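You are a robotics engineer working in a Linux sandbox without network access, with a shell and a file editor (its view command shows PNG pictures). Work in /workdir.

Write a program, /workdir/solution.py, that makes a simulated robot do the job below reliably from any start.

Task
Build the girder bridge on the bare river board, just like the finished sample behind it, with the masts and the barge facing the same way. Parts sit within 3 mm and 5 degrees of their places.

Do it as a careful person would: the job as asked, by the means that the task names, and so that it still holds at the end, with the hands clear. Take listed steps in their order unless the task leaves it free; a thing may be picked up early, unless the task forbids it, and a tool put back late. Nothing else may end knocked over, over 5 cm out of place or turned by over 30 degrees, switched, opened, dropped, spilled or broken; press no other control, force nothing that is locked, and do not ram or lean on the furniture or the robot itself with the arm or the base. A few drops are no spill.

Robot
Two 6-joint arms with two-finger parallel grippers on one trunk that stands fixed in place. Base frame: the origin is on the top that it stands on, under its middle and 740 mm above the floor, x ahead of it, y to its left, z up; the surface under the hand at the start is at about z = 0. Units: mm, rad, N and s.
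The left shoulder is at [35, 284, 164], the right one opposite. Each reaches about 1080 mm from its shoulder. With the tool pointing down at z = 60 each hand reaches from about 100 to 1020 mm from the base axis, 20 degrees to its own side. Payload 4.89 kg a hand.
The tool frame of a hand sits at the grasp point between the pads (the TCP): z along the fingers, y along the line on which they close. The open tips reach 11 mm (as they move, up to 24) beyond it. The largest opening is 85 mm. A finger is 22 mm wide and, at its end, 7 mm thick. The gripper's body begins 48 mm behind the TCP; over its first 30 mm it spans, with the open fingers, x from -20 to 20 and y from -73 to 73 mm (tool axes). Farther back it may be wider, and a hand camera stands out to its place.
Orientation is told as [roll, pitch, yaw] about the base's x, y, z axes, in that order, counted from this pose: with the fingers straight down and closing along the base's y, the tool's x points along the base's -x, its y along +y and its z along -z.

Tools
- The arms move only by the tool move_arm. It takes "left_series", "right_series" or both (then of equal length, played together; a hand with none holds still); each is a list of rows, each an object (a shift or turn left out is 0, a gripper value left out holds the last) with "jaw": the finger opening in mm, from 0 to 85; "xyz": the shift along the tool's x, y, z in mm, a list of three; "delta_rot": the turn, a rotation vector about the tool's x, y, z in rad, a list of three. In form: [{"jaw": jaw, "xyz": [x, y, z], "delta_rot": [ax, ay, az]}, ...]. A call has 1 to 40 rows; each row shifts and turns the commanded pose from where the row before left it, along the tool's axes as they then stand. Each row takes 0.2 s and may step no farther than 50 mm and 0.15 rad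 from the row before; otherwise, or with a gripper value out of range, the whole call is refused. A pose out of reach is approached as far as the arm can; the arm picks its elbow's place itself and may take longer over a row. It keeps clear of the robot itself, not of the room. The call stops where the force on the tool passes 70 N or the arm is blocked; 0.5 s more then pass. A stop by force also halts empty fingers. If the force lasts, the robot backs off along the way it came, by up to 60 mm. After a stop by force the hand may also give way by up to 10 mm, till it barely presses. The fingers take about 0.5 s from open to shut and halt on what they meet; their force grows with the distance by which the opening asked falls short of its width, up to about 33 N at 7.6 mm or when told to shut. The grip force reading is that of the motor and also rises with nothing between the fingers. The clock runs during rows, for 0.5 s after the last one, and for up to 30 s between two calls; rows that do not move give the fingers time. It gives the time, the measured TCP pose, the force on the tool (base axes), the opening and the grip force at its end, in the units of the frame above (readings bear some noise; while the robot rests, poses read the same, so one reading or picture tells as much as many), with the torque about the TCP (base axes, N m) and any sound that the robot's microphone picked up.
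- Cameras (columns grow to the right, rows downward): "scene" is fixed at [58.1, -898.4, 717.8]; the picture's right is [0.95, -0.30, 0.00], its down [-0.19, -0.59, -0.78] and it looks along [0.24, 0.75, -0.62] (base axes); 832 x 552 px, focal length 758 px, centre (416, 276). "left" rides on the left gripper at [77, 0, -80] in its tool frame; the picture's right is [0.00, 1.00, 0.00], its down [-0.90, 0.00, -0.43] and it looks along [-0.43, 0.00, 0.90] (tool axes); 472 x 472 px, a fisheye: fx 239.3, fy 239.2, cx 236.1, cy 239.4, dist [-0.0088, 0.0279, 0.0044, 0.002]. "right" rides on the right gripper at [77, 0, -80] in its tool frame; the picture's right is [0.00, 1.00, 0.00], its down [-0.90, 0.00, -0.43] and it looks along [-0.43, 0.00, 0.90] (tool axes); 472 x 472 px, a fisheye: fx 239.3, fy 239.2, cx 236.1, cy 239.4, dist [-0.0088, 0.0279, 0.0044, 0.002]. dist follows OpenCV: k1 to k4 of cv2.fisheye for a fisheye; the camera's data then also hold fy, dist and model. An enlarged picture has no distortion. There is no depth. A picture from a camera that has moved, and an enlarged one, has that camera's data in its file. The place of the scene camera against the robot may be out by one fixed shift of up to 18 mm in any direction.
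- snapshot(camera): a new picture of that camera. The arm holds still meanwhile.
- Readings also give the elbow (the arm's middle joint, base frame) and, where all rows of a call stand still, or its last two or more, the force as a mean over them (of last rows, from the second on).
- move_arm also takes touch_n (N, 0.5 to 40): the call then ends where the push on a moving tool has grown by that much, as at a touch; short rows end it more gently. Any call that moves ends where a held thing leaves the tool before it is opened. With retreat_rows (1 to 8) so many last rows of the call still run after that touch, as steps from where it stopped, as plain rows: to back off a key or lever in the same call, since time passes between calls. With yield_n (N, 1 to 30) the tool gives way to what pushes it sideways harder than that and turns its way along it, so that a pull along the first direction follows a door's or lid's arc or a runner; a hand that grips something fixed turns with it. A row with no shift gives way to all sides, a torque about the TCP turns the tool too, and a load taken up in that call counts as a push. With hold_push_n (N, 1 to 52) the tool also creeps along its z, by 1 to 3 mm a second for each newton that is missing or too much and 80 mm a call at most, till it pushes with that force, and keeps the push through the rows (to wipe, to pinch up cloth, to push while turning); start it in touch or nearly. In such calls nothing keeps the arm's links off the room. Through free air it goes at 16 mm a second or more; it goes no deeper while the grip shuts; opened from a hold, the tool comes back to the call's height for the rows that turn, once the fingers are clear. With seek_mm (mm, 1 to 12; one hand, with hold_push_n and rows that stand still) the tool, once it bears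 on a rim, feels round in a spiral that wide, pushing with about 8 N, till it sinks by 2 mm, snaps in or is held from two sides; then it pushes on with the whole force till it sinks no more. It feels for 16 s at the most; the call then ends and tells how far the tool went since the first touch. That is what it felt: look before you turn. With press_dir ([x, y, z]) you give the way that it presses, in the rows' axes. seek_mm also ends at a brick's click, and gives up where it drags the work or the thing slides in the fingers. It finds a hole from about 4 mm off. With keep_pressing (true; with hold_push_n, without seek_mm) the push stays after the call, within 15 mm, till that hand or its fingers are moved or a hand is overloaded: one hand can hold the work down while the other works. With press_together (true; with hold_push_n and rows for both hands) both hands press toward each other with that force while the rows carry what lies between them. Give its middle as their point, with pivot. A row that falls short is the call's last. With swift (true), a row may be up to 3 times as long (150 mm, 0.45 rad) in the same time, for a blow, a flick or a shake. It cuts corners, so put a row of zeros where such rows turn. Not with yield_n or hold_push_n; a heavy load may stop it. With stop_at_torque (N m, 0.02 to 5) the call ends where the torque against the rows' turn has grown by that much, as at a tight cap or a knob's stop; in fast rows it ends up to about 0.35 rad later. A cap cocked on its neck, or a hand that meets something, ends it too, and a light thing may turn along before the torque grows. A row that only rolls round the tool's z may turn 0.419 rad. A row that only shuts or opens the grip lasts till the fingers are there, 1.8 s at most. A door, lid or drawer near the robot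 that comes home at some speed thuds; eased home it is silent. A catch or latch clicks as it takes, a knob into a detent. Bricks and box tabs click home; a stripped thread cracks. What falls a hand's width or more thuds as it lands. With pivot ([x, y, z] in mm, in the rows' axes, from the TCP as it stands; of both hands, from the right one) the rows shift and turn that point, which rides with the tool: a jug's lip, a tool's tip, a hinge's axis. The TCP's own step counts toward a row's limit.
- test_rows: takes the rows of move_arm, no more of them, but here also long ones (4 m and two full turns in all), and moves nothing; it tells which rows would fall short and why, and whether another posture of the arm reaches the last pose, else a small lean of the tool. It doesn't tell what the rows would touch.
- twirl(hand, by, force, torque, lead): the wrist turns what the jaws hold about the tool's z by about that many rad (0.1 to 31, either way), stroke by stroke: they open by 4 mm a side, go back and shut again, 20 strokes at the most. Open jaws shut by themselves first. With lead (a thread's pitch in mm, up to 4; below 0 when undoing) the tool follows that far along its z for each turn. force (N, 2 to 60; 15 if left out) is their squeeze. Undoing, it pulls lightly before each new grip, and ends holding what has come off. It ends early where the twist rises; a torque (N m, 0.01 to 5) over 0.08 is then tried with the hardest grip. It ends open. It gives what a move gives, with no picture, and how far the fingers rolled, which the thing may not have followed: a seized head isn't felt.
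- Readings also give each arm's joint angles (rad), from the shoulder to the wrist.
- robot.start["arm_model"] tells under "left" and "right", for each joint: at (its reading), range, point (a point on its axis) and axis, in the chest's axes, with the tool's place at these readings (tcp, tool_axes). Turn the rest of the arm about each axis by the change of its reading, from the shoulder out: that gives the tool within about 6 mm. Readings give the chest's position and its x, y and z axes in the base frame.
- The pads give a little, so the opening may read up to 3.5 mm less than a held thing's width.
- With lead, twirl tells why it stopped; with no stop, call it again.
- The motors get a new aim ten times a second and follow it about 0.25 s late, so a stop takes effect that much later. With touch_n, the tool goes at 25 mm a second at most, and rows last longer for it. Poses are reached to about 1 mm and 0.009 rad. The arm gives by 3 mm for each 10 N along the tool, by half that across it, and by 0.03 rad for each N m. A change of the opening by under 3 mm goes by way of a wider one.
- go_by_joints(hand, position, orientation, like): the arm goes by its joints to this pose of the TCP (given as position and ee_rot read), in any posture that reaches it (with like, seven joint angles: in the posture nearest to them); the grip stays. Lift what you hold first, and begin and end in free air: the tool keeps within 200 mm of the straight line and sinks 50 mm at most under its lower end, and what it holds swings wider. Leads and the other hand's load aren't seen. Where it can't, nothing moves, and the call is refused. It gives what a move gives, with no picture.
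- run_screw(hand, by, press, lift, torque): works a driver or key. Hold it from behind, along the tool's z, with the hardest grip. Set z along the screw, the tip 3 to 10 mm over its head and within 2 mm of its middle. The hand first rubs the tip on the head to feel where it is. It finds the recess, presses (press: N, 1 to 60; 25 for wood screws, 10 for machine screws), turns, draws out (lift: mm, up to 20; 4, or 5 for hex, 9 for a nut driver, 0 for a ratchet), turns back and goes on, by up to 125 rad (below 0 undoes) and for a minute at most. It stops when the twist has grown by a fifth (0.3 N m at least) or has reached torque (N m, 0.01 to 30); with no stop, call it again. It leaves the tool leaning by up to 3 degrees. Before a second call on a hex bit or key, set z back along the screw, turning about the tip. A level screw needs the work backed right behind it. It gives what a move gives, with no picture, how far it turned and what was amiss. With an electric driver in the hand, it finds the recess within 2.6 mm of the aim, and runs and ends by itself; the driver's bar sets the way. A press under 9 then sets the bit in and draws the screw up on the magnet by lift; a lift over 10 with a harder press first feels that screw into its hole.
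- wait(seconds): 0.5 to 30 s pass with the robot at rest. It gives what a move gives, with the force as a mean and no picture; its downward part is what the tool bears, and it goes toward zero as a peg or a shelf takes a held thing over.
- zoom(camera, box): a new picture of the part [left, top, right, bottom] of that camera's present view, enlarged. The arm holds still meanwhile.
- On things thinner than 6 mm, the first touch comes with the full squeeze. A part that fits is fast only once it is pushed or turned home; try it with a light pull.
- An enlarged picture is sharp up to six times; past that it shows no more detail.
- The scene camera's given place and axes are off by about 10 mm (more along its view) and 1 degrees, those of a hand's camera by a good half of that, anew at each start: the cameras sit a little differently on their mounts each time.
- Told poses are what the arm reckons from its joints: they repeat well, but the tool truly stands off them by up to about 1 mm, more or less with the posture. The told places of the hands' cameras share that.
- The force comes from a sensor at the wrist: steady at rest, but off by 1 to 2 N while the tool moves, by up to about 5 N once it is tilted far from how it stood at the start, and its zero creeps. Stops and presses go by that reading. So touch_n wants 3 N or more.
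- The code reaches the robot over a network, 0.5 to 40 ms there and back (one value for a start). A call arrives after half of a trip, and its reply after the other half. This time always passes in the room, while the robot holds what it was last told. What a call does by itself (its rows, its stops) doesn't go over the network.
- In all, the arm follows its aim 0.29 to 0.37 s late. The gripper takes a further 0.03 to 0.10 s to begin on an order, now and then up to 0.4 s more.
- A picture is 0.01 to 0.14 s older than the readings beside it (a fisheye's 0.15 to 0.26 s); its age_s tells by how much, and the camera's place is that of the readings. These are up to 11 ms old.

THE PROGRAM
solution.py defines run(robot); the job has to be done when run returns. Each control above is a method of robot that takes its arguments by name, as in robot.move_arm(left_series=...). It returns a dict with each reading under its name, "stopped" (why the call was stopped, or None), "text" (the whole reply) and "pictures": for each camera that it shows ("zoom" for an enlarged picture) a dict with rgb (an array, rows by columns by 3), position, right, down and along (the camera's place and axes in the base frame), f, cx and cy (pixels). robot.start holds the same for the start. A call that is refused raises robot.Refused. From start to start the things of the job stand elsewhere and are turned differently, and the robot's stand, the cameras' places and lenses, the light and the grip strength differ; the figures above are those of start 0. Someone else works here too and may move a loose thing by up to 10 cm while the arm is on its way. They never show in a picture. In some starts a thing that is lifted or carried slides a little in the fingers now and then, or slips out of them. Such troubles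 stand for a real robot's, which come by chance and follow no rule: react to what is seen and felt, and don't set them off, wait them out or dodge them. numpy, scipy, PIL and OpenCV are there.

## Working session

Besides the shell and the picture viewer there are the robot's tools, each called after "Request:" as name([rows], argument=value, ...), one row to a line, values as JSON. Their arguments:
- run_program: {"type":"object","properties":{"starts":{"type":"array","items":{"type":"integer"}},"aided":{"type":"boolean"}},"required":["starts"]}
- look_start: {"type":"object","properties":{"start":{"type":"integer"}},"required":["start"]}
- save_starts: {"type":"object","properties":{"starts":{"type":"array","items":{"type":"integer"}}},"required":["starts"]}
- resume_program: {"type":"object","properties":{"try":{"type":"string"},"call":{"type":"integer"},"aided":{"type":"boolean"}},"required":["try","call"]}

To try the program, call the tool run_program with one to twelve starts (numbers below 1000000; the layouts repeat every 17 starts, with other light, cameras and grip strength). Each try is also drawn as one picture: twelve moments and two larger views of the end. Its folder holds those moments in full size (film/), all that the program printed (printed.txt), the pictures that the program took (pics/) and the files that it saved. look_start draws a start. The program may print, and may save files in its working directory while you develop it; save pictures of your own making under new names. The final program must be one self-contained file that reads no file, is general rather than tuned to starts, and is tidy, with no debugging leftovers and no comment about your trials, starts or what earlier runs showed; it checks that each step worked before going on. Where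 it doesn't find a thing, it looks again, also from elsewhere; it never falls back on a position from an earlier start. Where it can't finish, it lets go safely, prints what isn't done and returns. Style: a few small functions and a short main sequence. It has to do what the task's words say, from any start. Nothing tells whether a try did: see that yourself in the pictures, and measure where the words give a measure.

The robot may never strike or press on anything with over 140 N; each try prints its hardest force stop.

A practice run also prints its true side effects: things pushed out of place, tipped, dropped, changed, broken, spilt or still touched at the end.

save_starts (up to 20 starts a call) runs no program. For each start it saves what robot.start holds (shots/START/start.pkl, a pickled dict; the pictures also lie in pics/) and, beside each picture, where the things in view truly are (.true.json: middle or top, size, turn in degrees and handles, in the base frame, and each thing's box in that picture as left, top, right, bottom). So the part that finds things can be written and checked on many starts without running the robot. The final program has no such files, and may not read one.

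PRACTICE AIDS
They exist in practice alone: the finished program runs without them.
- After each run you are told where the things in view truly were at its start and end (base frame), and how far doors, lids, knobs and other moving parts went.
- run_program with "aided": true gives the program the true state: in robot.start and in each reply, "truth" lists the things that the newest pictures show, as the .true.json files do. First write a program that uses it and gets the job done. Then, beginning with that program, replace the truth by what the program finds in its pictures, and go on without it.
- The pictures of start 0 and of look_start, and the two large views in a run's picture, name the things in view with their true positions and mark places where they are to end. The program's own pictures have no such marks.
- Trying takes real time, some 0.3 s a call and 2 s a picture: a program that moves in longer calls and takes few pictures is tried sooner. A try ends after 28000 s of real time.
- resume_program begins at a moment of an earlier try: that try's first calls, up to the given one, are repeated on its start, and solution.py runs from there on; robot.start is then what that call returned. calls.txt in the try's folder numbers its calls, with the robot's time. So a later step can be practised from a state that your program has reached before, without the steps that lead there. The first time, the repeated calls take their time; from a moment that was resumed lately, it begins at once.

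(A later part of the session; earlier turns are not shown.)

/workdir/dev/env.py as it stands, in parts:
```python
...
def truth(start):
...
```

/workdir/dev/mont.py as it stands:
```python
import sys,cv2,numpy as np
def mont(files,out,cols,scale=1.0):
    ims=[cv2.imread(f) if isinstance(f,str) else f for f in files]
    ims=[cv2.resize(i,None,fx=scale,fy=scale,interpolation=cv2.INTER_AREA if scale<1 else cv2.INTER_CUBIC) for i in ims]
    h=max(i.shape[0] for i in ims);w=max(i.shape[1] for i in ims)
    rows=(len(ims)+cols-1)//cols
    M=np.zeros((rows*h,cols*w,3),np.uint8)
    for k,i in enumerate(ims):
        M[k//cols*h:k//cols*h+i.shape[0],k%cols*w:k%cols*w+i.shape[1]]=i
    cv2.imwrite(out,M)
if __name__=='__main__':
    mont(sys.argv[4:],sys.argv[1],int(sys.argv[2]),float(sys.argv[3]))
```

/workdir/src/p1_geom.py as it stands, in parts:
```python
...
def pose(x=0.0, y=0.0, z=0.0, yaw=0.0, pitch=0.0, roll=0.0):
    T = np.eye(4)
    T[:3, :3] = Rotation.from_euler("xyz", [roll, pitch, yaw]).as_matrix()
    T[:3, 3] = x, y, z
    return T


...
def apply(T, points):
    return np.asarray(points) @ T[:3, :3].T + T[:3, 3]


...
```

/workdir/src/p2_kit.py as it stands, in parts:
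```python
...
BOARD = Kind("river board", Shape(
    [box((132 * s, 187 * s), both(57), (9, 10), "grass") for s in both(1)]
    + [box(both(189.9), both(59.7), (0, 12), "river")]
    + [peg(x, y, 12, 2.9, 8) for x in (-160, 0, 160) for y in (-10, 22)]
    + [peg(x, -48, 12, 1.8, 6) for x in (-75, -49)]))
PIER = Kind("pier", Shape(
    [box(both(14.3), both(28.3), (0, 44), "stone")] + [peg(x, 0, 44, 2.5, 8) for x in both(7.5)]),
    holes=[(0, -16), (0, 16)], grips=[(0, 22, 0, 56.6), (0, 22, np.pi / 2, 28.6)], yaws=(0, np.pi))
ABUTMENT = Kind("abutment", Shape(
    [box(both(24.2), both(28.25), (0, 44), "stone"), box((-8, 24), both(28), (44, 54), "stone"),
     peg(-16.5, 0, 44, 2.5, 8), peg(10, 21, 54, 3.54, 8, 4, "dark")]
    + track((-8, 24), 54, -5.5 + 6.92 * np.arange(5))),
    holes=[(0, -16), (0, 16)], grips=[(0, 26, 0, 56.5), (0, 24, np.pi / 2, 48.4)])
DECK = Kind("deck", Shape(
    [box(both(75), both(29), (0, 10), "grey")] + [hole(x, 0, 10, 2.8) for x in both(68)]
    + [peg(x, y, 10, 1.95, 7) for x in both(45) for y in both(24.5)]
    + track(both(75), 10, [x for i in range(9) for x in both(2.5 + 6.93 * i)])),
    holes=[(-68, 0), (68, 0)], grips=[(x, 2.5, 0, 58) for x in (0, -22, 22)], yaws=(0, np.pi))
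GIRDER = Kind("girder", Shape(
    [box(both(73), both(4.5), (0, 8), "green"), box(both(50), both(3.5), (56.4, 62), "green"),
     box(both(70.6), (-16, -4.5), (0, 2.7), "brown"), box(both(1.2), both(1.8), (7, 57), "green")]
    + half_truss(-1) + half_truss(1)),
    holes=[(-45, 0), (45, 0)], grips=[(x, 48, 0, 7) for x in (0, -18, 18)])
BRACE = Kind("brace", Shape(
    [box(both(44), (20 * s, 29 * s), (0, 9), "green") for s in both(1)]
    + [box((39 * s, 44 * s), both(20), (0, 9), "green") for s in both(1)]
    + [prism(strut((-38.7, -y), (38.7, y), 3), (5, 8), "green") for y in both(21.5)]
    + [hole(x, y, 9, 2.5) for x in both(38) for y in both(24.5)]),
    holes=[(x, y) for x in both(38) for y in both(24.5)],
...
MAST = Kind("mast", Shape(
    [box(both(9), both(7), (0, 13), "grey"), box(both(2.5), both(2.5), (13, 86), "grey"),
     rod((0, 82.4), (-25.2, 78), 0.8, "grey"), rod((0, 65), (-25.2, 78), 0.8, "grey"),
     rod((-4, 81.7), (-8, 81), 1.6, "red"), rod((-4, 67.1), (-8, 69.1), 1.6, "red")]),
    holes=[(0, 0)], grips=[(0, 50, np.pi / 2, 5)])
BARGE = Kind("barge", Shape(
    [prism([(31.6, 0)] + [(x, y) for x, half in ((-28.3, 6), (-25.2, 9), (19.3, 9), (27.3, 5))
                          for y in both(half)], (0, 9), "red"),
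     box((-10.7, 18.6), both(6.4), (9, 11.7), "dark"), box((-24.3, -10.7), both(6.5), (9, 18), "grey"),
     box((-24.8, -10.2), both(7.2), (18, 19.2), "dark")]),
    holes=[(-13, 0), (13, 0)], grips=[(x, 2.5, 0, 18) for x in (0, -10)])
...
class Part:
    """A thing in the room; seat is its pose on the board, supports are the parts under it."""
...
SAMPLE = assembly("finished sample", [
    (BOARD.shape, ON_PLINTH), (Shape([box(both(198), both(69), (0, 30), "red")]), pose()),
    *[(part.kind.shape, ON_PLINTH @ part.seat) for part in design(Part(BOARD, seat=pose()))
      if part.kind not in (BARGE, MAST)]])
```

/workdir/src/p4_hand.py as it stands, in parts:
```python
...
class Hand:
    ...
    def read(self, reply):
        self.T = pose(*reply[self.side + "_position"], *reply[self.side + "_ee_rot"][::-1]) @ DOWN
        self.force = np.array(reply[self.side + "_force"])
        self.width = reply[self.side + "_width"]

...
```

```bash
cd /workdir && cat src/p3_fit.py src/p3b_find.py
```

```text
# ---------------------------------------------------------------- measuring by edges

HUES = {"wood": (0, 0), "stone": (-0.04, 0.11), "grey": (-0.15, 0.32), "green": (-0.45, 0.03),
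        "red": (0.55, 0.12), "grass": (-0.3, -0.35), "water": (-0.45, 0.6)}


@dataclass
class View:
    """A picture without distortion, taken by a hand with its TCP at tool, past what blocks it."""
    rgb: np.ndarray
    f: float
    centre: np.ndarray
    hand: "Hand"
    tool: np.ndarray
    blocking: list

    @property
    def T(self):
        return self.tool @ self.hand.mount

    def project(self, points):
        local = apply(inv(self.T), points)
        return self.centre + self.f * local[..., :2] / np.maximum(local[..., 2:], 1.0)

    def holds(self, pixels, margin=0):
        return ((pixels >= margin) & (pixels < np.array(self.rgb.shape[1::-1]) - 1 - margin)).all(-1)

    def sample(self, pixels):
        if not pixels.size:
            return np.zeros((*pixels.shape[:2], 3))
        return cv2.remap(self.rgb, pixels.astype(np.float32), None, cv2.INTER_LINEAR,
                         borderMode=cv2.BORDER_REPLICATE)

    def covered(self, bodies):
        """The pixels that show one of several (shape, pose) pairs."""
        mask = np.zeros(self.rgb.shape[:2], np.uint8)
        for shape, T in bodies:
            for points, _ in shape.solids:
                outline = cv2.convexHull(np.rint(self.project(apply(T, points))).astype(np.int32))
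                cv2.fillConvexPoly(mask, outline, 1)
        return mask > 0

    def hues(self):
        """For each pixel the index of the nearest of HUES, which count from the table's own colour."""
        logs = np.log(cv2.GaussianBlur(self.rgb, (0, 0), 1) + 4)
        hue, wood = logs[..., ::2] - logs[..., 1:2], np.array([0.2, -0.45])
        for radius in (0.2, 0.1, 0.05, 0.05):
            weights = self.rgb[..., 1] ** 2 * np.exp(-((hue - wood) ** 2).sum(2) / radius ** 2) + 1e-6
            wood = np.tensordot(weights, hue, 2) / weights.sum()
        distances = [((hue - wood - offset) ** 2).sum(2) for offset in HUES.values()]
        return np.argmin(distances, 0).astype(np.uint8)


def cast_all(bodies, eye, rays):
    """The nearest hit of each ray among several (shape, pose) pairs."""
    reach, normal, paint = map(np.array, zip(*[shape.cast(T, eye, rays) for shape, T in bodies]))
    first = reach.argmin(0), np.arange(len(rays))
    return reach[first], normal[first], paint[first]


def visible_edges(shape, T, view, others):
    """Indices of the edge pieces of a shape that should show in a view."""
    eye = view.T[:3, 3]
    sight = unit(shape.mids - apply(inv(T), eye))
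    left, right = (shape.left * sight).sum(1) < 0, (shape.right * sight).sum(1) < 0
    sharp = (shape.left * shape.right).sum(1) < 0.8
    keep = np.flatnonzero(((left != right) | (left & sharp))
                          & view.holds(view.project(apply(T, shape.mids)), 4))
    to_edge = apply(T, shape.mids[keep]) - eye
    aside = 0.15 * unit(np.cross(to_edge, shape.spans[keep] @ T[:3, :3].T))
    rays = unit(np.vstack([to_edge + aside, to_edge - aside]))
    reach, normal, paint = [a.reshape(2, len(keep), *a.shape[1:])
                            for a in cast_all([(shape, T), *others, *view.blocking], eye, rays)]
    distinct = ((paint[0] != paint[1]) | ((normal[0] * normal[1]).sum(1) < 0.9)
                | (abs(reach[0] - reach[1]) > 3))
    return keep[distinct & (abs(reach.min(0) - np.linalg.norm(to_edge, axis=1)) < 1.2)]


class Edges:
    """The colour steps that a view shows across a shape's edges, up to reach mm off."""

    def __init__(self, shape, T, view, others, reach):
        pieces = visible_edges(shape, T, view, others)
        self.view, self.points = view, apply(T, shape.mids[pieces])
        self.scale = view.f / np.linalg.norm(apply(T, shape.middle) - view.T[:3, 3])
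        spans = shape.spans[pieces] @ T[:3, :3].T
        run = view.project(self.points + spans / 2) - view.project(self.points - spans / 2)
        self.across = unit(run[:, ::-1] * [1, -1])
        self.weights = np.minimum(np.linalg.norm(run, axis=1) / self.scale / 5, 1)
        self.reach = int(reach * self.scale) + 3
        offsets = np.arange(-self.reach - 2, self.reach + 3)
        line = view.project(self.points)[:, None] + offsets[:, None] * self.across[:, None]
        colours = np.mean([view.sample(line + t * run[:, None])
                           for t in np.linspace(-0.42, 0.42, 9)], 0)
        step = (ndimage.gaussian_filter1d(colours, 0.9, axis=1, order=1)
                / (ndimage.gaussian_filter1d(colours, 3.0, axis=1) + 12))
        light = step.mean(2, keepdims=True)
        size = np.sqrt(light[..., 0] ** 2 + 6 * ((step - light) ** 2).sum(2))
        before, here, after = size[:, 1:-3], size[:, 2:-2], size[:, 3:-1]
        peak = (here > before) & (here >= after)
        self.offsets = offsets[2:-2] + peak * (after - before) / (
            2 * abs(2 * here - before - after) + 1e-9)
        self.strengths = peak * here ** 2 / (here ** 2 + 0.025 ** 2)

    def slopes(self, frame):
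        """How far the pieces move across themselves, in pixels, for a twist in a frame."""
        local = apply(inv(self.view.T), self.points)
        push = np.c_[self.across, -(self.across * local[:, :2]).sum(1) / local[:, 2]]
        push = self.view.f / local[:, 2:] * push @ self.view.T[:3, :3].T @ frame[:3, :3]
        return np.c_[push, np.cross(apply(inv(frame), self.points), push)]

    def votes(self, frame, twists, spread):
        """How well each of many twists lays the pieces on colour steps."""
        places = np.arange(-self.reach, self.reach + 1)
        bell = np.exp(-0.5 * ((places[:, None] - places) / max(spread * self.scale, 1)) ** 2)
        gains = np.minimum(self.strengths @ bell, 1) * self.weights[:, None]
        shifts = np.rint(twists @ self.slopes(frame).T).astype(int) + self.reach
        return gains[np.arange(len(gains)), shifts.clip(0, 2 * self.reach)].sum(1)

    def misses(self, spread):
        """For each piece, the offset of the steps near it and how sure they are."""
        near = self.strengths * np.exp(-0.5 * (self.offsets / max(spread * self.scale, 0.7)) ** 2)
        total = near.sum(1)
        return (near * self.offsets).sum(1) / (total + 1e-9), total / (total + 0.3) * self.weights


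SCATTER = np.random.default_rng(0).normal(size=(4000, 6)).clip(-2.3, 2.3)


def leeway(shape, slack):
    """The play of a thing that rests on something level and may be off by slack mm."""
    return np.array([slack, slack, 0.7, 0.001, 0.001, slack / max(shape.high[:2] - shape.middle[:2])])


def fit(shape, T, views, others, play, frame=None):
    """The pose near T at which a shape's edges match the views, and the share that match.

    play tells how far it may be off in the axes of frame, as a twist.
    """
    frame = pose(*apply(T, shape.middle)) if frame is None else frame
    views = [view for view in views if view.holds(view.project(apply(T, shape.mids))).any()]
    slack = max(*play[:3], *play[3:] * np.linalg.norm(shape.high - shape.middle) / 2)
    wide = [Edges(shape, T, view, others, 4 * slack) for view in views]
    moved = np.zeros(6)
    for narrowing in (1, 0.3):
        twists = moved + narrowing * SCATTER * play
        votes = sum(edges.votes(frame, twists, 0.35 * narrowing * slack) for edges in wide)
        moved = twists[np.argmax(votes - ((twists / play) ** 2).sum(1) / 8)]
    for spread in np.geomspace(max(slack / 5, 0.3), 0.2, 5):
        normal, pull, found, sought = np.diag(play ** -2.0), -moved / play ** 2, 0, 1e-9
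        for view in views:
            edges = Edges(shape, frame @ twist(moved) @ inv(frame) @ T, view, others, 3 * spread)
            slopes, (offsets, sure) = edges.slopes(frame), edges.misses(spread)
            normal += slopes.T * sure @ slopes
            pull += slopes.T * sure @ offsets
            found, sought = found + sure.sum(), sought + 0.75 * edges.weights.sum()
        moved = moved + np.linalg.solve(normal, pull)
    return frame @ twist(moved) @ inv(frame) @ T, found / max(sought, 8)


def calibrate(hand, T, views):
    """Correct a camera's mount until its views of the board agree; gives the board's pose."""
    points, told = BOARD.shape.mids[::5], hand.mount
    doubt = np.array([10, 10, 1, 0.002, 0.002, 0.05, 8, 8, 8, 0.02, 0.02, 0.02])

    def errors(change, seen):
        hand.mount = told @ twist(change[6:])
        board = apply(T @ twist(change[:6]), points)
        return np.concatenate([change / doubt] + [(view.project(board) - pixels)[view.holds(pixels)].ravel()
                                                  for view, pixels in zip(views, seen)])

    change = np.zeros(12)
    for slack in (9, 3, 1):
        play = slack * np.array([1, 1, 1, 0.002, 0.002, 0.003])
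        poses = [fit(BOARD.shape, T @ twist(change[:6]), [view], [], play)[0] for view in views]
        seen = [view.project(apply(board, points)) for view, board in zip(views, poses)]
        change = least_squares(errors, change, args=[seen], loss="soft_l1", f_scale=0.5, x_scale=doubt).x
        hand.mount = told @ twist(change[6:])
    return T @ twist(change[:6])


# ---------------------------------------------------------------- finding by colour

GOOD_MATCH = 0.62


def hue_signs(shape, rest):
    """Points that show a certain hue where a shape lies at rest: inside it and round it."""
    inside = apply(rest, shape.filling)
    ways = np.array(ring(0, 0, 0, 1, 24))
    outline = apply(rest, shape.mids) * [1, 1, 0]
    rim = outline[(outline @ ways.T).argmax(0)] + 7 * ways
    rim = np.vstack([rim, (rim + np.roll(rim, 1, 0)) / 2])
    rim[:, 2] = np.resize([0, inside[:, 2].max()], len(rim))
    hues = [shape.cast(rest, point + [0, 0, 500], np.array([[0, 0, -1.0]]))[2][0] for point in inside]
    hues = ["grey" if (shape.paints[0], hue) == ("red", "dark") else shape.paints[0] for hue in hues]
    return ([(point, hue, 0.6 / len(inside)) for point, hue in zip(inside, hues)]
            + [(point, "wood", 0.4 / len(rim)) for point in rim])


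def hue_map(hue, z, views, masks, corner, cell, size):
    """A level map at a height: the share of the views that show a hue there."""
    plane = np.array([[cell, 0, corner[0]], [0, cell, corner[1]], [0, 0, z], [0, 0, 1]])
    tally = np.zeros((*size[::-1], 2), np.float32)
    for view, free in zip(views, masks):
        lens = np.array([[view.f, 0, view.centre[0]], [0, view.f, view.centre[1]], [0, 0, 1]])
        marks = np.dstack([(view.hues == list(HUES).index(hue)) & free, free]).astype(np.float32)
        tally += cv2.warpPerspective(marks, lens @ inv(view.T)[:3] @ plane, tuple(size),
                                     flags=cv2.INTER_LINEAR | cv2.WARP_INVERSE_MAP)
    return (tally[..., 0] + 0.03) / (tally[..., 1] + 0.1)


def guesses(kind, rest, views, others, low, high):
    """The places in a patch of the table that look like a kind, best first, each with its likely poses."""
    points, hues, weights = zip(*hue_signs(kind.shape, rest))
    radius = np.linalg.norm(np.array(points)[:, :2], axis=1).max()
    cell = max(2.0, radius / 32)
    pad, (nx, ny) = int(radius / cell) + 1, np.ceil((high - low) / cell).astype(int)
    masks = [~view.covered([*others, *view.blocking]) for view in views]
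    keys = [(hue, 4 * round(point[2] / 4)) for point, hue in zip(points, hues)]
    maps = {key: hue_map(*key, views, masks, low - pad * cell, cell, np.array([nx, ny]) + 2 * pad)
            for key in set(keys)}
    yaws = np.radians(np.arange(0, 360 / len(kind.yaws), 5))
    scores = np.zeros((len(yaws), ny, nx), np.float32)
    for score, yaw in zip(scores, yaws):
        cells = np.rint(apply(pose(yaw=yaw), points)[:, :2] / cell).astype(int) + pad
        for (i, j), key, weight in zip(cells, keys, weights):
            score += weight * maps[key][j:j + ny, i:i + nx]
    best = scores.max(0)
    while best.max() > 0.5:
        j, i = np.unravel_index(best.argmax(), best.shape)
        near = np.s_[max(j - 10, 0):j + 11, max(i - 10, 0):i + 11]
        poses = []
        for first in range(0, len(yaws), 9):
            sector = scores[first:first + 9, near[0], near[1]]
            k, row, column = np.unravel_index(sector.argmax(), sector.shape)
            if sector.max() > best[j, i] - 0.08:
                spot = low + cell * np.array([near[1].start + column, near[0].start + row])
                poses.append(pose(*spot, 0, yaws[first + k]) @ rest)
        yield best[j, i], poses
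        best[near] = 0


def find(kind, views, others, centre, reach, count=1):
    """The poses of up to count things of a kind within reach of a centre, best first."""
    low, high = np.subtract(centre[:2], reach), np.add(centre[:2], reach)
    tried = [fit(kind.shape, T, views, others, leeway(kind.shape, 3.5))
             for _, poses in itertools.islice(guesses(kind, pose(), views, others, low, high), count + 3)
             for T in poses]
    found = []
    for T, match in sorted(tried, key=lambda result: -result[1]):
        if match > GOOD_MATCH and all(gap(T, other)[0] > 25 for other in found):
            found.append(T)
    return found[:count]
```

```bash
cd /workdir && cat src/p4_hand.py dev/hooks.py dev/env.py dev/rec2.py dev/build.sh /tmp/t7.py
```

```text
# ---------------------------------------------------------------- the hands

DOWN = np.diag([-1.0, 1, -1, 1])
WIDE_OPEN = 85.0


class Trouble(Exception):
    """A step did not work."""


def tip_length(width):
    """How far the fingertips reach beyond the TCP at an opening."""
    return np.sqrt(57.15 ** 2 - (width / 2 - 4.9) ** 2) - 32.6


def finger_boxes(width):
    tip = tip_length(width)
    links = [(11, 7.5, 38, 0), (7.5, 14, 44, 6), (18, 33, 60, 40)]
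    return [box(both(x), (s * width / 2, s * (width / 2 + y)), (tip - back, tip - front), "hand")
            for x, y, back, front in links for s in both(1)] + [
        box(both(22), both(73), (-80, -50), "hand")]


@functools.cache
def fingers(width):
    return Shape(finger_boxes(width), piece=100)


@functools.cache
def hull(width):
    """Points all through the gripper and its camera, and round the wrist."""
    body = [box(both(38), both(73), (-130, -70), "hand"), box((-57, 105), both(15), (-130, -85), "hand")]
    grids = [np.meshgrid(*[np.linspace(a, b, int((b - a) / 8) + 2)
                           for a, b in zip(corners.min(0), corners.max(0))])
             for corners, _ in finger_boxes(width) + body]
    return np.vstack([np.reshape(grid, (3, -1)).T for grid in grids] + [ring(0, 0, -242, 75)])


class Hand:
    """One arm: T is its TCP's pose; mount and held are its camera's and its load's, in the tool frame."""

    def __init__(self, robot, side):
        self.robot, self.side = robot, side
        self.base = np.add(robot.start["chest position"], robot.start["arm_model"][side]["point"][0])
        self.outward = np.sign(self.base[1])
        self.read(robot.start)
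        self.lens = robot.start["pictures"][side]
        self.mount = inv(self.T) @ camera_pose(self.lens)
        self.told_axes = self.mount[:3, :3].copy()
        self.load = self.held = None

    def read(self, reply):
        self.T = pose(*reply[self.side + "_position"], *reply[self.side + "_ee_rot"][::-1]) @ DOWN
        self.force = np.array(reply[self.side + "_force"])
        self.width = reply[self.side + "_width"]

    def heading(self, wrist):
        """The direction of the arm's plane for a place of the wrist."""
        x, y = wrist[:2] - self.base[:2]
        return np.arctan2(y, x) + self.outward * np.arcsin(min(134 / np.hypot(x, y), 1))

    def reaches(self, T):
        wrist = apply(T, (0, 0, -242))
        across = pose(yaw=self.heading(wrist))[:3, 1]
        ahead = unit(np.cross(T[:3, 2], across))
        span = wrist - 100 * ahead + 134 * self.outward * across - self.base
        spin = np.arctan2(ahead @ T[:3, 1], -ahead @ T[:3, 0])
        return (np.linalg.norm((wrist - self.base)[:2]) > 235 and np.linalg.norm(span) < 803
                and abs(spin) < 2.95)

    def arc(self, start, goal):
        """Poses that swing round the arm's base from start to goal, within the wrist's range."""
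        def polar(T):
            x, y = T[:2, 3] - self.base[:2]
            roll, pitch, yaw = Rotation.from_matrix((T @ DOWN)[:3, :3]).as_euler("xyz")
            return np.array([np.hypot(x, y), np.arctan2(y, x), T[2, 3],
                             wrap(yaw - self.heading(T[:3, 3])), pitch, roll])

        a, b = polar(start), polar(goal)
        poses = []
        for radius, bearing, z, spin, pitch, roll in np.linspace(
                a, b, 2 + int(np.max(abs(b - a) * [0.025, 9, 0.025, 9, 9, 9]))):
            x, y = self.base[:2] + radius * np.array([np.cos(bearing), np.sin(bearing)])
            poses.append(pose(x, y, z, spin + self.heading(np.array([x, y])), pitch, roll) @ DOWN)
        return poses

    def rows(self, poses, step=45, swing=0.14):
        """The rows that lead along straight lines through poses."""
        rows = []
        for start, goal in zip([self.T, *poses], poses):
            shift, turn = np.split(untwist(inv(start) @ goal), 2)
            count = int(max(np.linalg.norm(shift) / step, np.linalg.norm(turn) / swing)) + 1
            rows += [{"xyz": Rotation.from_rotvec(-turn * i / count).apply(shift / count).tolist(),
                      "delta_rot": (turn / count).tolist()} for i in range(count)]
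        return rows

    def can_go(self, poses):
        """Whether the robot itself finds these poses in reach, one after the other."""
        rows = self.rows(poses[::-1][::len(poses) // 20 + 1][::-1], 1000, 3)
        return "fall short" not in self.robot.test_rows(**{self.side + "_series": rows})["text"]

    def move(self, *poses, jaw=None, step=45, **options):
        """Go through poses and come to rest; tells why the arm stopped early, if it did."""
        rows = self.rows(poses, step) + [{"xyz": [0, 0, 0]}] * 3
        if jaw is not None:
            rows[0] = {**rows[0], "jaw": float(jaw)}
        for first in range(0, len(rows), 40):
            reply = self.robot.move_arm(**{self.side + "_series": rows[first:first + 40]}, **options)
            self.read(reply)
            if reply["stopped"]:
                return reply["stopped"]

    def facing(self, point, distance, yaw, pitch=0.0):
        """The pose from which the camera looks straight at a point."""
        camera = pose(*point, yaw, pitch) @ DOWN
        camera[:3, :3] = camera[:3, :3] @ self.mount[:3, :3]
        return camera @ pose(z=-distance) @ inv(self.mount)

    def look(self, points, past=()):
        """An enlarged picture that shows the points, as far as a narrow one can."""
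        local = apply(inv(self.T @ self.mount), points)
        flat = np.clip(local[:, :2] / np.maximum(local[:, 2:], 1), -0.9, 0.9)
        middle, half = (flat.min(0) + flat.max(0)) / 2, max(np.ptp(flat, axis=0).max() / 2, 0.17)
        corners = middle + half * np.array([[(x, y) for x in both(1)] for y in both(1)])
        off_axis = np.arctan(np.linalg.norm(corners, axis=-1, keepdims=True))
        bent = off_axis * np.polyval([*self.lens["dist"][::-1], 1], off_axis ** 2)
        pixels = self.lens["f"] * bent * unit(corners) + [self.lens["cx"], self.lens["cy"]]
        sides = pixels[:, 0, 0].max(), pixels[0, :, 1].max(), pixels[:, 1, 0].min(), pixels[1, :, 1].min()
        box = [int(np.clip(side, 0, len(self.lens["rgb"]))) for side in sides]
        picture = self.robot.zoom(camera=self.side, box=box)["pictures"]["zoom"]
        tool = self.T.copy()
        tool[:3, :3] = camera_pose(picture)[:3, :3] @ self.told_axes.T
        return View(picture["rgb"].astype(np.float32), picture["f"],
                    np.array([picture["cx"], picture["cy"]]) - 0.5, self, tool,
                    [(fingers(round(self.width)), tool), *past])


def camera_pose(picture):
    axes = np.transpose([picture[name] for name in ("right", "down", "along")])
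    return twist(np.r_[picture["position"], Rotation.from_matrix(axes).as_rotvec()])



# ---- dev hooks
import pickle as _pk, time as _tm
np.set_printoptions(suppress=True, precision=2, linewidth=200)
_LOG = []
_look = Hand.look
def _logged_look(self, points):
    import sys
    v = _look(self, points)
    _LOG.append(dict(side=self.side, f=v.f, centre=v.centre, tool=v.tool, width=self.width, mount=self.mount.copy(), who=sys._getframe(1).f_code.co_name))
    _pk.dump(_LOG, open('views.pkl', 'wb'))
    return v
Hand.look = _logged_look
# offline helpers: load source parts, recorded views, truth
import sys,glob,pickle,json,time,re,os
sys.path.insert(0,'/workdir/dev')
from mont import mont
for _f in sorted(glob.glob('/workdir/src/p*.py')): exec(compile(open(_f).read(),_f,'exec'))
np.set_printoptions(suppress=True,precision=2,linewidth=200)
class H: pass
KINDS={k.name:k for k in (PIER,BARGE,ABUTMENT,DECK,BRACE,MAST,GIRDER,BOARD)}
def load(run,final=True):
    L=pickle.load(open(f'/workdir/runs/{run}/views.pkl','rb'));F=sorted(glob.glob(f'/workdir/runs/{run}/pics/*_zoom.png'),key=lambda f:int(os.path.basename(f).split('_')[0]))
    assert len(F)==len(L),(len(F),len(L))
    hands={};V=[]
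    for l,f in zip(L,F):
        if l['side'] not in hands:
            h=hands[l['side']]=H();h.side=l['side'];h.mount=l['mount'];h.first=l['mount'].copy()
            h.lens={'rgb':cv2.imread(f'/workdir/runs/{run}/pics/000_{h.side}.png')[...,::-1]}
            if 'wood_colour' in globals(): h.wood=wood_colour(h.lens['rgb'])
        h=hands[l['side']]
        if final: h.mount=l['mount']
        v=View(cv2.imread(f)[...,::-1].astype(np.float32),l['f'],l['centre'],h,l['tool'],[(fingers(round(l['width'])),l['tool'])]+[(KINDS[n].shape,T) for n,T in l.get('past',[])]);v.who=l['who'];v.file=f;v.log=l;V.append(v)
    return V,hands
NAMES={'stone pier':PIER,'red barge':BARGE,'stone abutment':ABUTMENT,'track deck':DECK,'green top brace':BRACE,'catenary mast':MAST,'green side girder':GIRDER,'river board':BOARD}
BOARDS={2:(329,0),5:(329,0),6:(329,-500),10:(329,100),12:(329,0),14:(229,0)}
def truth(start):
    s=start%17;T={}
    for c in ['scene','left','right']:
        for t in json.load(open(f'/workdir/shots/{s}/pics/000_{c}.true.json'))['things']:
            if t['name'] in NAMES: T[t['name'],tuple(t['centre'])]=t
    out=[]
    for (n,c),t in sorted(T.items()):
        k=NAMES[n];out.append(Part(k,pose(c[0],c[1],0,np.radians(t['yaw']))@pose(*-k.shape.middle[:2])))
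    if s==7: out.append(Part(GIRDER,pose(159,-269,0,np.radians(-73))@pose(*-GIRDER.shape.middle[:2])))
    if not any(p.kind is BOARD for p in out): out.append(Part(BOARD,pose(*BOARDS[s],0,-np.pi/2)))
    return out
def draw(v,bodies,k=2,others=()):
    im=cv2.resize(v.rgb[...,::-1].astype(np.uint8),None,fx=k,fy=k,interpolation=cv2.INTER_CUBIC)
    for i,(S,T) in enumerate(bodies):
        e=visible_edges(S,T,v,[b for j,b in enumerate(bodies) if j!=i]+list(others))
        for a,b in zip(v.project(apply(T,S.mids[e]-S.spans[e]*.3)),v.project(apply(T,S.mids[e]+S.spans[e]*.3))):
            cv2.line(im,tuple(((a*k+(k-1)/2)*16).astype(int)),tuple(((b*k+(k-1)/2)*16).astype(int)),(255,0,255),1,cv2.LINE_AA,4)
    return im

def run(robot):
    hands = [Hand(robot, s) for s in ('left', 'right')]
    def go(h, goal):
        z = max(h.T[2, 3], goal[2, 3], 230)
        up = h.T.copy(); up[2, 3] = z; over = goal.copy(); over[2, 3] = z
        way = h.arc(up, over)
        for T in way: T[0, 3] = min(T[0, 3], 450)
        s = h.move(up, *way, over, goal)
        if s: print(h.side, s, h.T[:3, 3], h.reaches(goal))
    def park(h):
        go(h, pose(*h.base[:2], 400, h.outward * 2.4) @ pose(400, 0, 0, h.outward * 0.35) @ DOWN)
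    def cal(h, B):
        aim = min((apply(B, (x, 0, 0)) for x in (-120, -60, 0, 60, 120)), key=lambda p: abs(np.linalg.norm(p - h.base) - 560))
        views = []
        for d, yaw, pitch in ((260, -1.5, 0), (300, -0.7, -0.25), (200, 0, 0), (330, 0, 0.4), (300, 0.7, -0.25), (260, 1.5, 0)):
            T = h.facing(aim, d, yaw, pitch)
            if h.reaches(T):
                go(h, T); views.append(h.look(apply(B, BOARD.shape.mids * 1.1)))
        m = h.mount
        B = calibrate(h, B, views)
        print(h.side, len(views), untwist(inv(m) @ h.mount) * [1, 1, 1, 57.3, 57.3, 57.3], B[:3, 3], [fit(BOARD.shape, B @ pose(yaw=a), views, [], leeway(BOARD.shape, 1))[1].round(2) for a in (0, np.pi)])
        return B
    def sample(h, B):
        for dy in (-110, 110):
            aim = B[:3, 3] + (335, dy, 60)
            T = h.facing(aim, 330, 0, -0.2)
            if h.reaches(T):
                go(h, T); h.look(aim + box(both(60), both(130), (-60, 110), '')[0])
    park(hands[1])
    views = []
    for h in hands:
        for y in h.outward * np.array([750, 450, 150]):
            go(h, pose(400, y, 400) @ DOWN)
            for x in (240, 480):
                views.append(h.look(box((x - 190, x + 190), (y - 195, y + 195), (0,), '')[0]))
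        if h is hands[0]: park(h)
    G = guesses(BOARD, pose(), views, [], np.array([100, -900]), np.array([700, 900]))
    print([(round(float(s), 2), T[:2, 3].round().tolist()) for s, T in G[:4]])
    B = cal(hands[1], G[0][1]); sample(hands[1], B); park(hands[1]); cal(hands[0], B)
#!/bin/bash
# build.sh main-file [nohooks]
cd /workdir
cat src/p1_geom.py src/p2_kit.py src/p3*.py src/p4*.py > solution.py
for f in "$@"; do cat $f >> solution.py; done
python -c "import ast;ast.parse(open('solution.py').read())" && wc -l solution.py
exec(open('/workdir/dev/env.py').read())
STAND=Shape([prism([p[:2] for p in ring(0,0,0,85)],(0,230),'robot')],piece=100)
for run in sys.argv[1:]:
    V,hs=load(run);P=truth(int(run[9:]));B=[p for p in P if p.kind is BOARD][0].T
    for s,m in pickle.load(open(f'/workdir/runs/{run}/mounts.pkl','rb')).items(): hs[s].mount=m
    known=[(BOARD.shape,B),(SAMPLE.shape,B@pose(0,335)),(STAND,pose(60,420)),(STAND,pose(60,-420))]
    print(run,[(round(float(s),2),p[0][:2,3].round().tolist()) for s,p in itertools.islice(guesses(BOARD,pose(),V[:12],[],np.array([100,-900]),np.array([700,900])),3)])
    for kind,n in ((DECK,2),(ABUTMENT,2),(GIRDER,4),(BRACE,2),(PIER,1),(BARGE,1),(MAST,2)):
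        t=time.time();G=list(itertools.islice(guesses(kind,pose(),V[:12],known,B[:2,3]+(-290,-600),B[:2,3]+(410,600)),n+3));t1=time.time()-t;out=[]
        for sc,Ts in G:
            R=sorted([fit(kind.shape,T,V[:12],known,leeway(kind.shape,3.5)) for T in Ts],key=lambda r:-r[1]);F,q=R[0]
            d=min((gap(F,p.T@pose(yaw=a)) for p in P if p.kind is kind for a in kind.yaws),key=lambda g:g[0]+g[1])
            out.append((q,sc,'OK' if d[0]<3 and d[1]<.1 else 'turn' if d[0]<25 else 'x',F,len(Ts)))
        print(' ',kind.name,'%.1f %.1f'%(t1,time.time()-t),' '.join(f'{o[2]}:{o[0]:.2f}/{o[1]:.2f}/{o[4]}' for o in out))
        known+=[(kind.shape,o[3]) for o in sorted(out,key=lambda o:-o[0])][:n]
```

```bash
cd /workdir && ls runs runs/009_start19 runs/009_start19/pics | head -80; cat runs/009_start19/printed.txt | head -40
```

```text
runs:
002_start1
003_start0
004_start0
005_start0
006_start0
007_start0
008_start0
008_start6
009_start19
009_start23
009_start24
009_start25
009_start27
009_start31

runs/009_start19:
calls.txt
film
film.png
mounts.pkl
pics
printed.txt
solution.py
views.pkl

runs/009_start19/pics:
000_left.json
000_left.png
000_right.json
000_right.png
000_scene.json
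000_scene.png
006_zoom.json
006_zoom.png
007_zoom.json
007_zoom.png
009_zoom.json
009_zoom.png
010_zoom.json
010_zoom.png
013_zoom.json
013_zoom.png
014_zoom.json
014_zoom.png
020_zoom.json
020_zoom.png
021_zoom.json
021_zoom.png
023_zoom.json
023_zoom.png
024_zoom.json
024_zoom.png
027_zoom.json
027_zoom.png
028_zoom.json
028_zoom.png
031_zoom.json
031_zoom.png
033_zoom.json
033_zoom.png
036_zoom.json
036_zoom.png
038_zoom.json
038_zoom.png
041_zoom.json
041_zoom.png
043_zoom.json
043_zoom.png
046_zoom.json
046_zoom.png
048_zoom.json
048_zoom.png
057_zoom.json
057_zoom.png
059_zoom.json
059_zoom.png
062_zoom.json
062_zoom.png
064_zoom.json
[(0.95, [331.0, -3.0]), (0.94, [331.0, -3.0]), (0.62, [491.0, -144.0]), (0.61, [497.0, -163.0])]
right 6 [ 2.   -2.53 -2.    0.15 -0.06 -0.05] [328.8    0.38  -0.69] [np.float64(0.85), np.float64(0.94)]
left 6 [ 0.2   2.86 -0.73  0.09  0.09 -0.02] [329.02   0.17  -0.32] [np.float64(0.86), np.float64(0.96)]
```

View /workdir/start0/pics/000_scene.png

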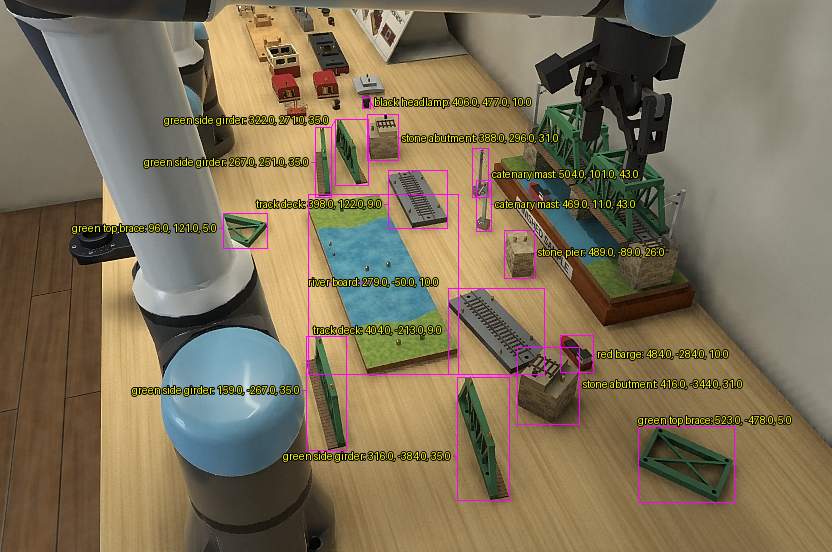

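```bash
cd /workdir && cat > /tmp/l.py <<'E'
exec(open('/workdir/dev/env.py').read())
ims=[]
for s in range(17):
    im=np.full((440,620,3),255,np.uint8)
    px=lambda p:np.int32(np.c_[330-p[:,1]*0.3,300-p[:,0]*0.3]*16)
    im=np.full((330,660,3),255,np.uint8)
    P=truth(s);B=[p for p in P if p.kind is BOARD][0].T
    col={BOARD:(255,200,150),DECK:(120,120,120),GIRDER:(0,160,0),BRACE:(100,220,100),MAST:(0,0,0),BARGE:(0,0,255),PIER:(0,150,200),ABUTMENT:(0,90,150),SAMPLE:(200,200,255)}
    for p in P+[Part(SAMPLE,B@pose(0,335))]:
        for pts,_ in p.kind.shape.solids: cv2.fillConvexPoly(im,cv2.convexHull(px(apply(p.T,pts))),col[p.kind],cv2.LINE_AA,4)
    for y in (420,-420):
        for r in (75,235,910): cv2.circle(im,tuple(px(np.array([[60,y]]))[0]),int(r*0.3*16),(0,0,0),1,cv2.LINE_AA,4)
    cv2.putText(im,f'{s} n={len(P)}',(5,20),0,0.6,(0,0,0),1)
    ims.append(im[60:,90:600]) ; cv2.putText(ims[-1],f'{s} n={len(P)}',(5,20),0,0.6,(0,0,0),1)
ims.append(ims[0]*0+255)
cv2.imwrite('/tmp/lay.png',np.vstack([np.hstack(ims[i:i+3]) for i in range(0,18,3)]))
E
python /tmp/l.py; python dev/mont.py /tmp/m.png 4 0.7 $(ls runs/009_start25/pics/*zoom.png | head -12)
```

```text
(no output)
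```

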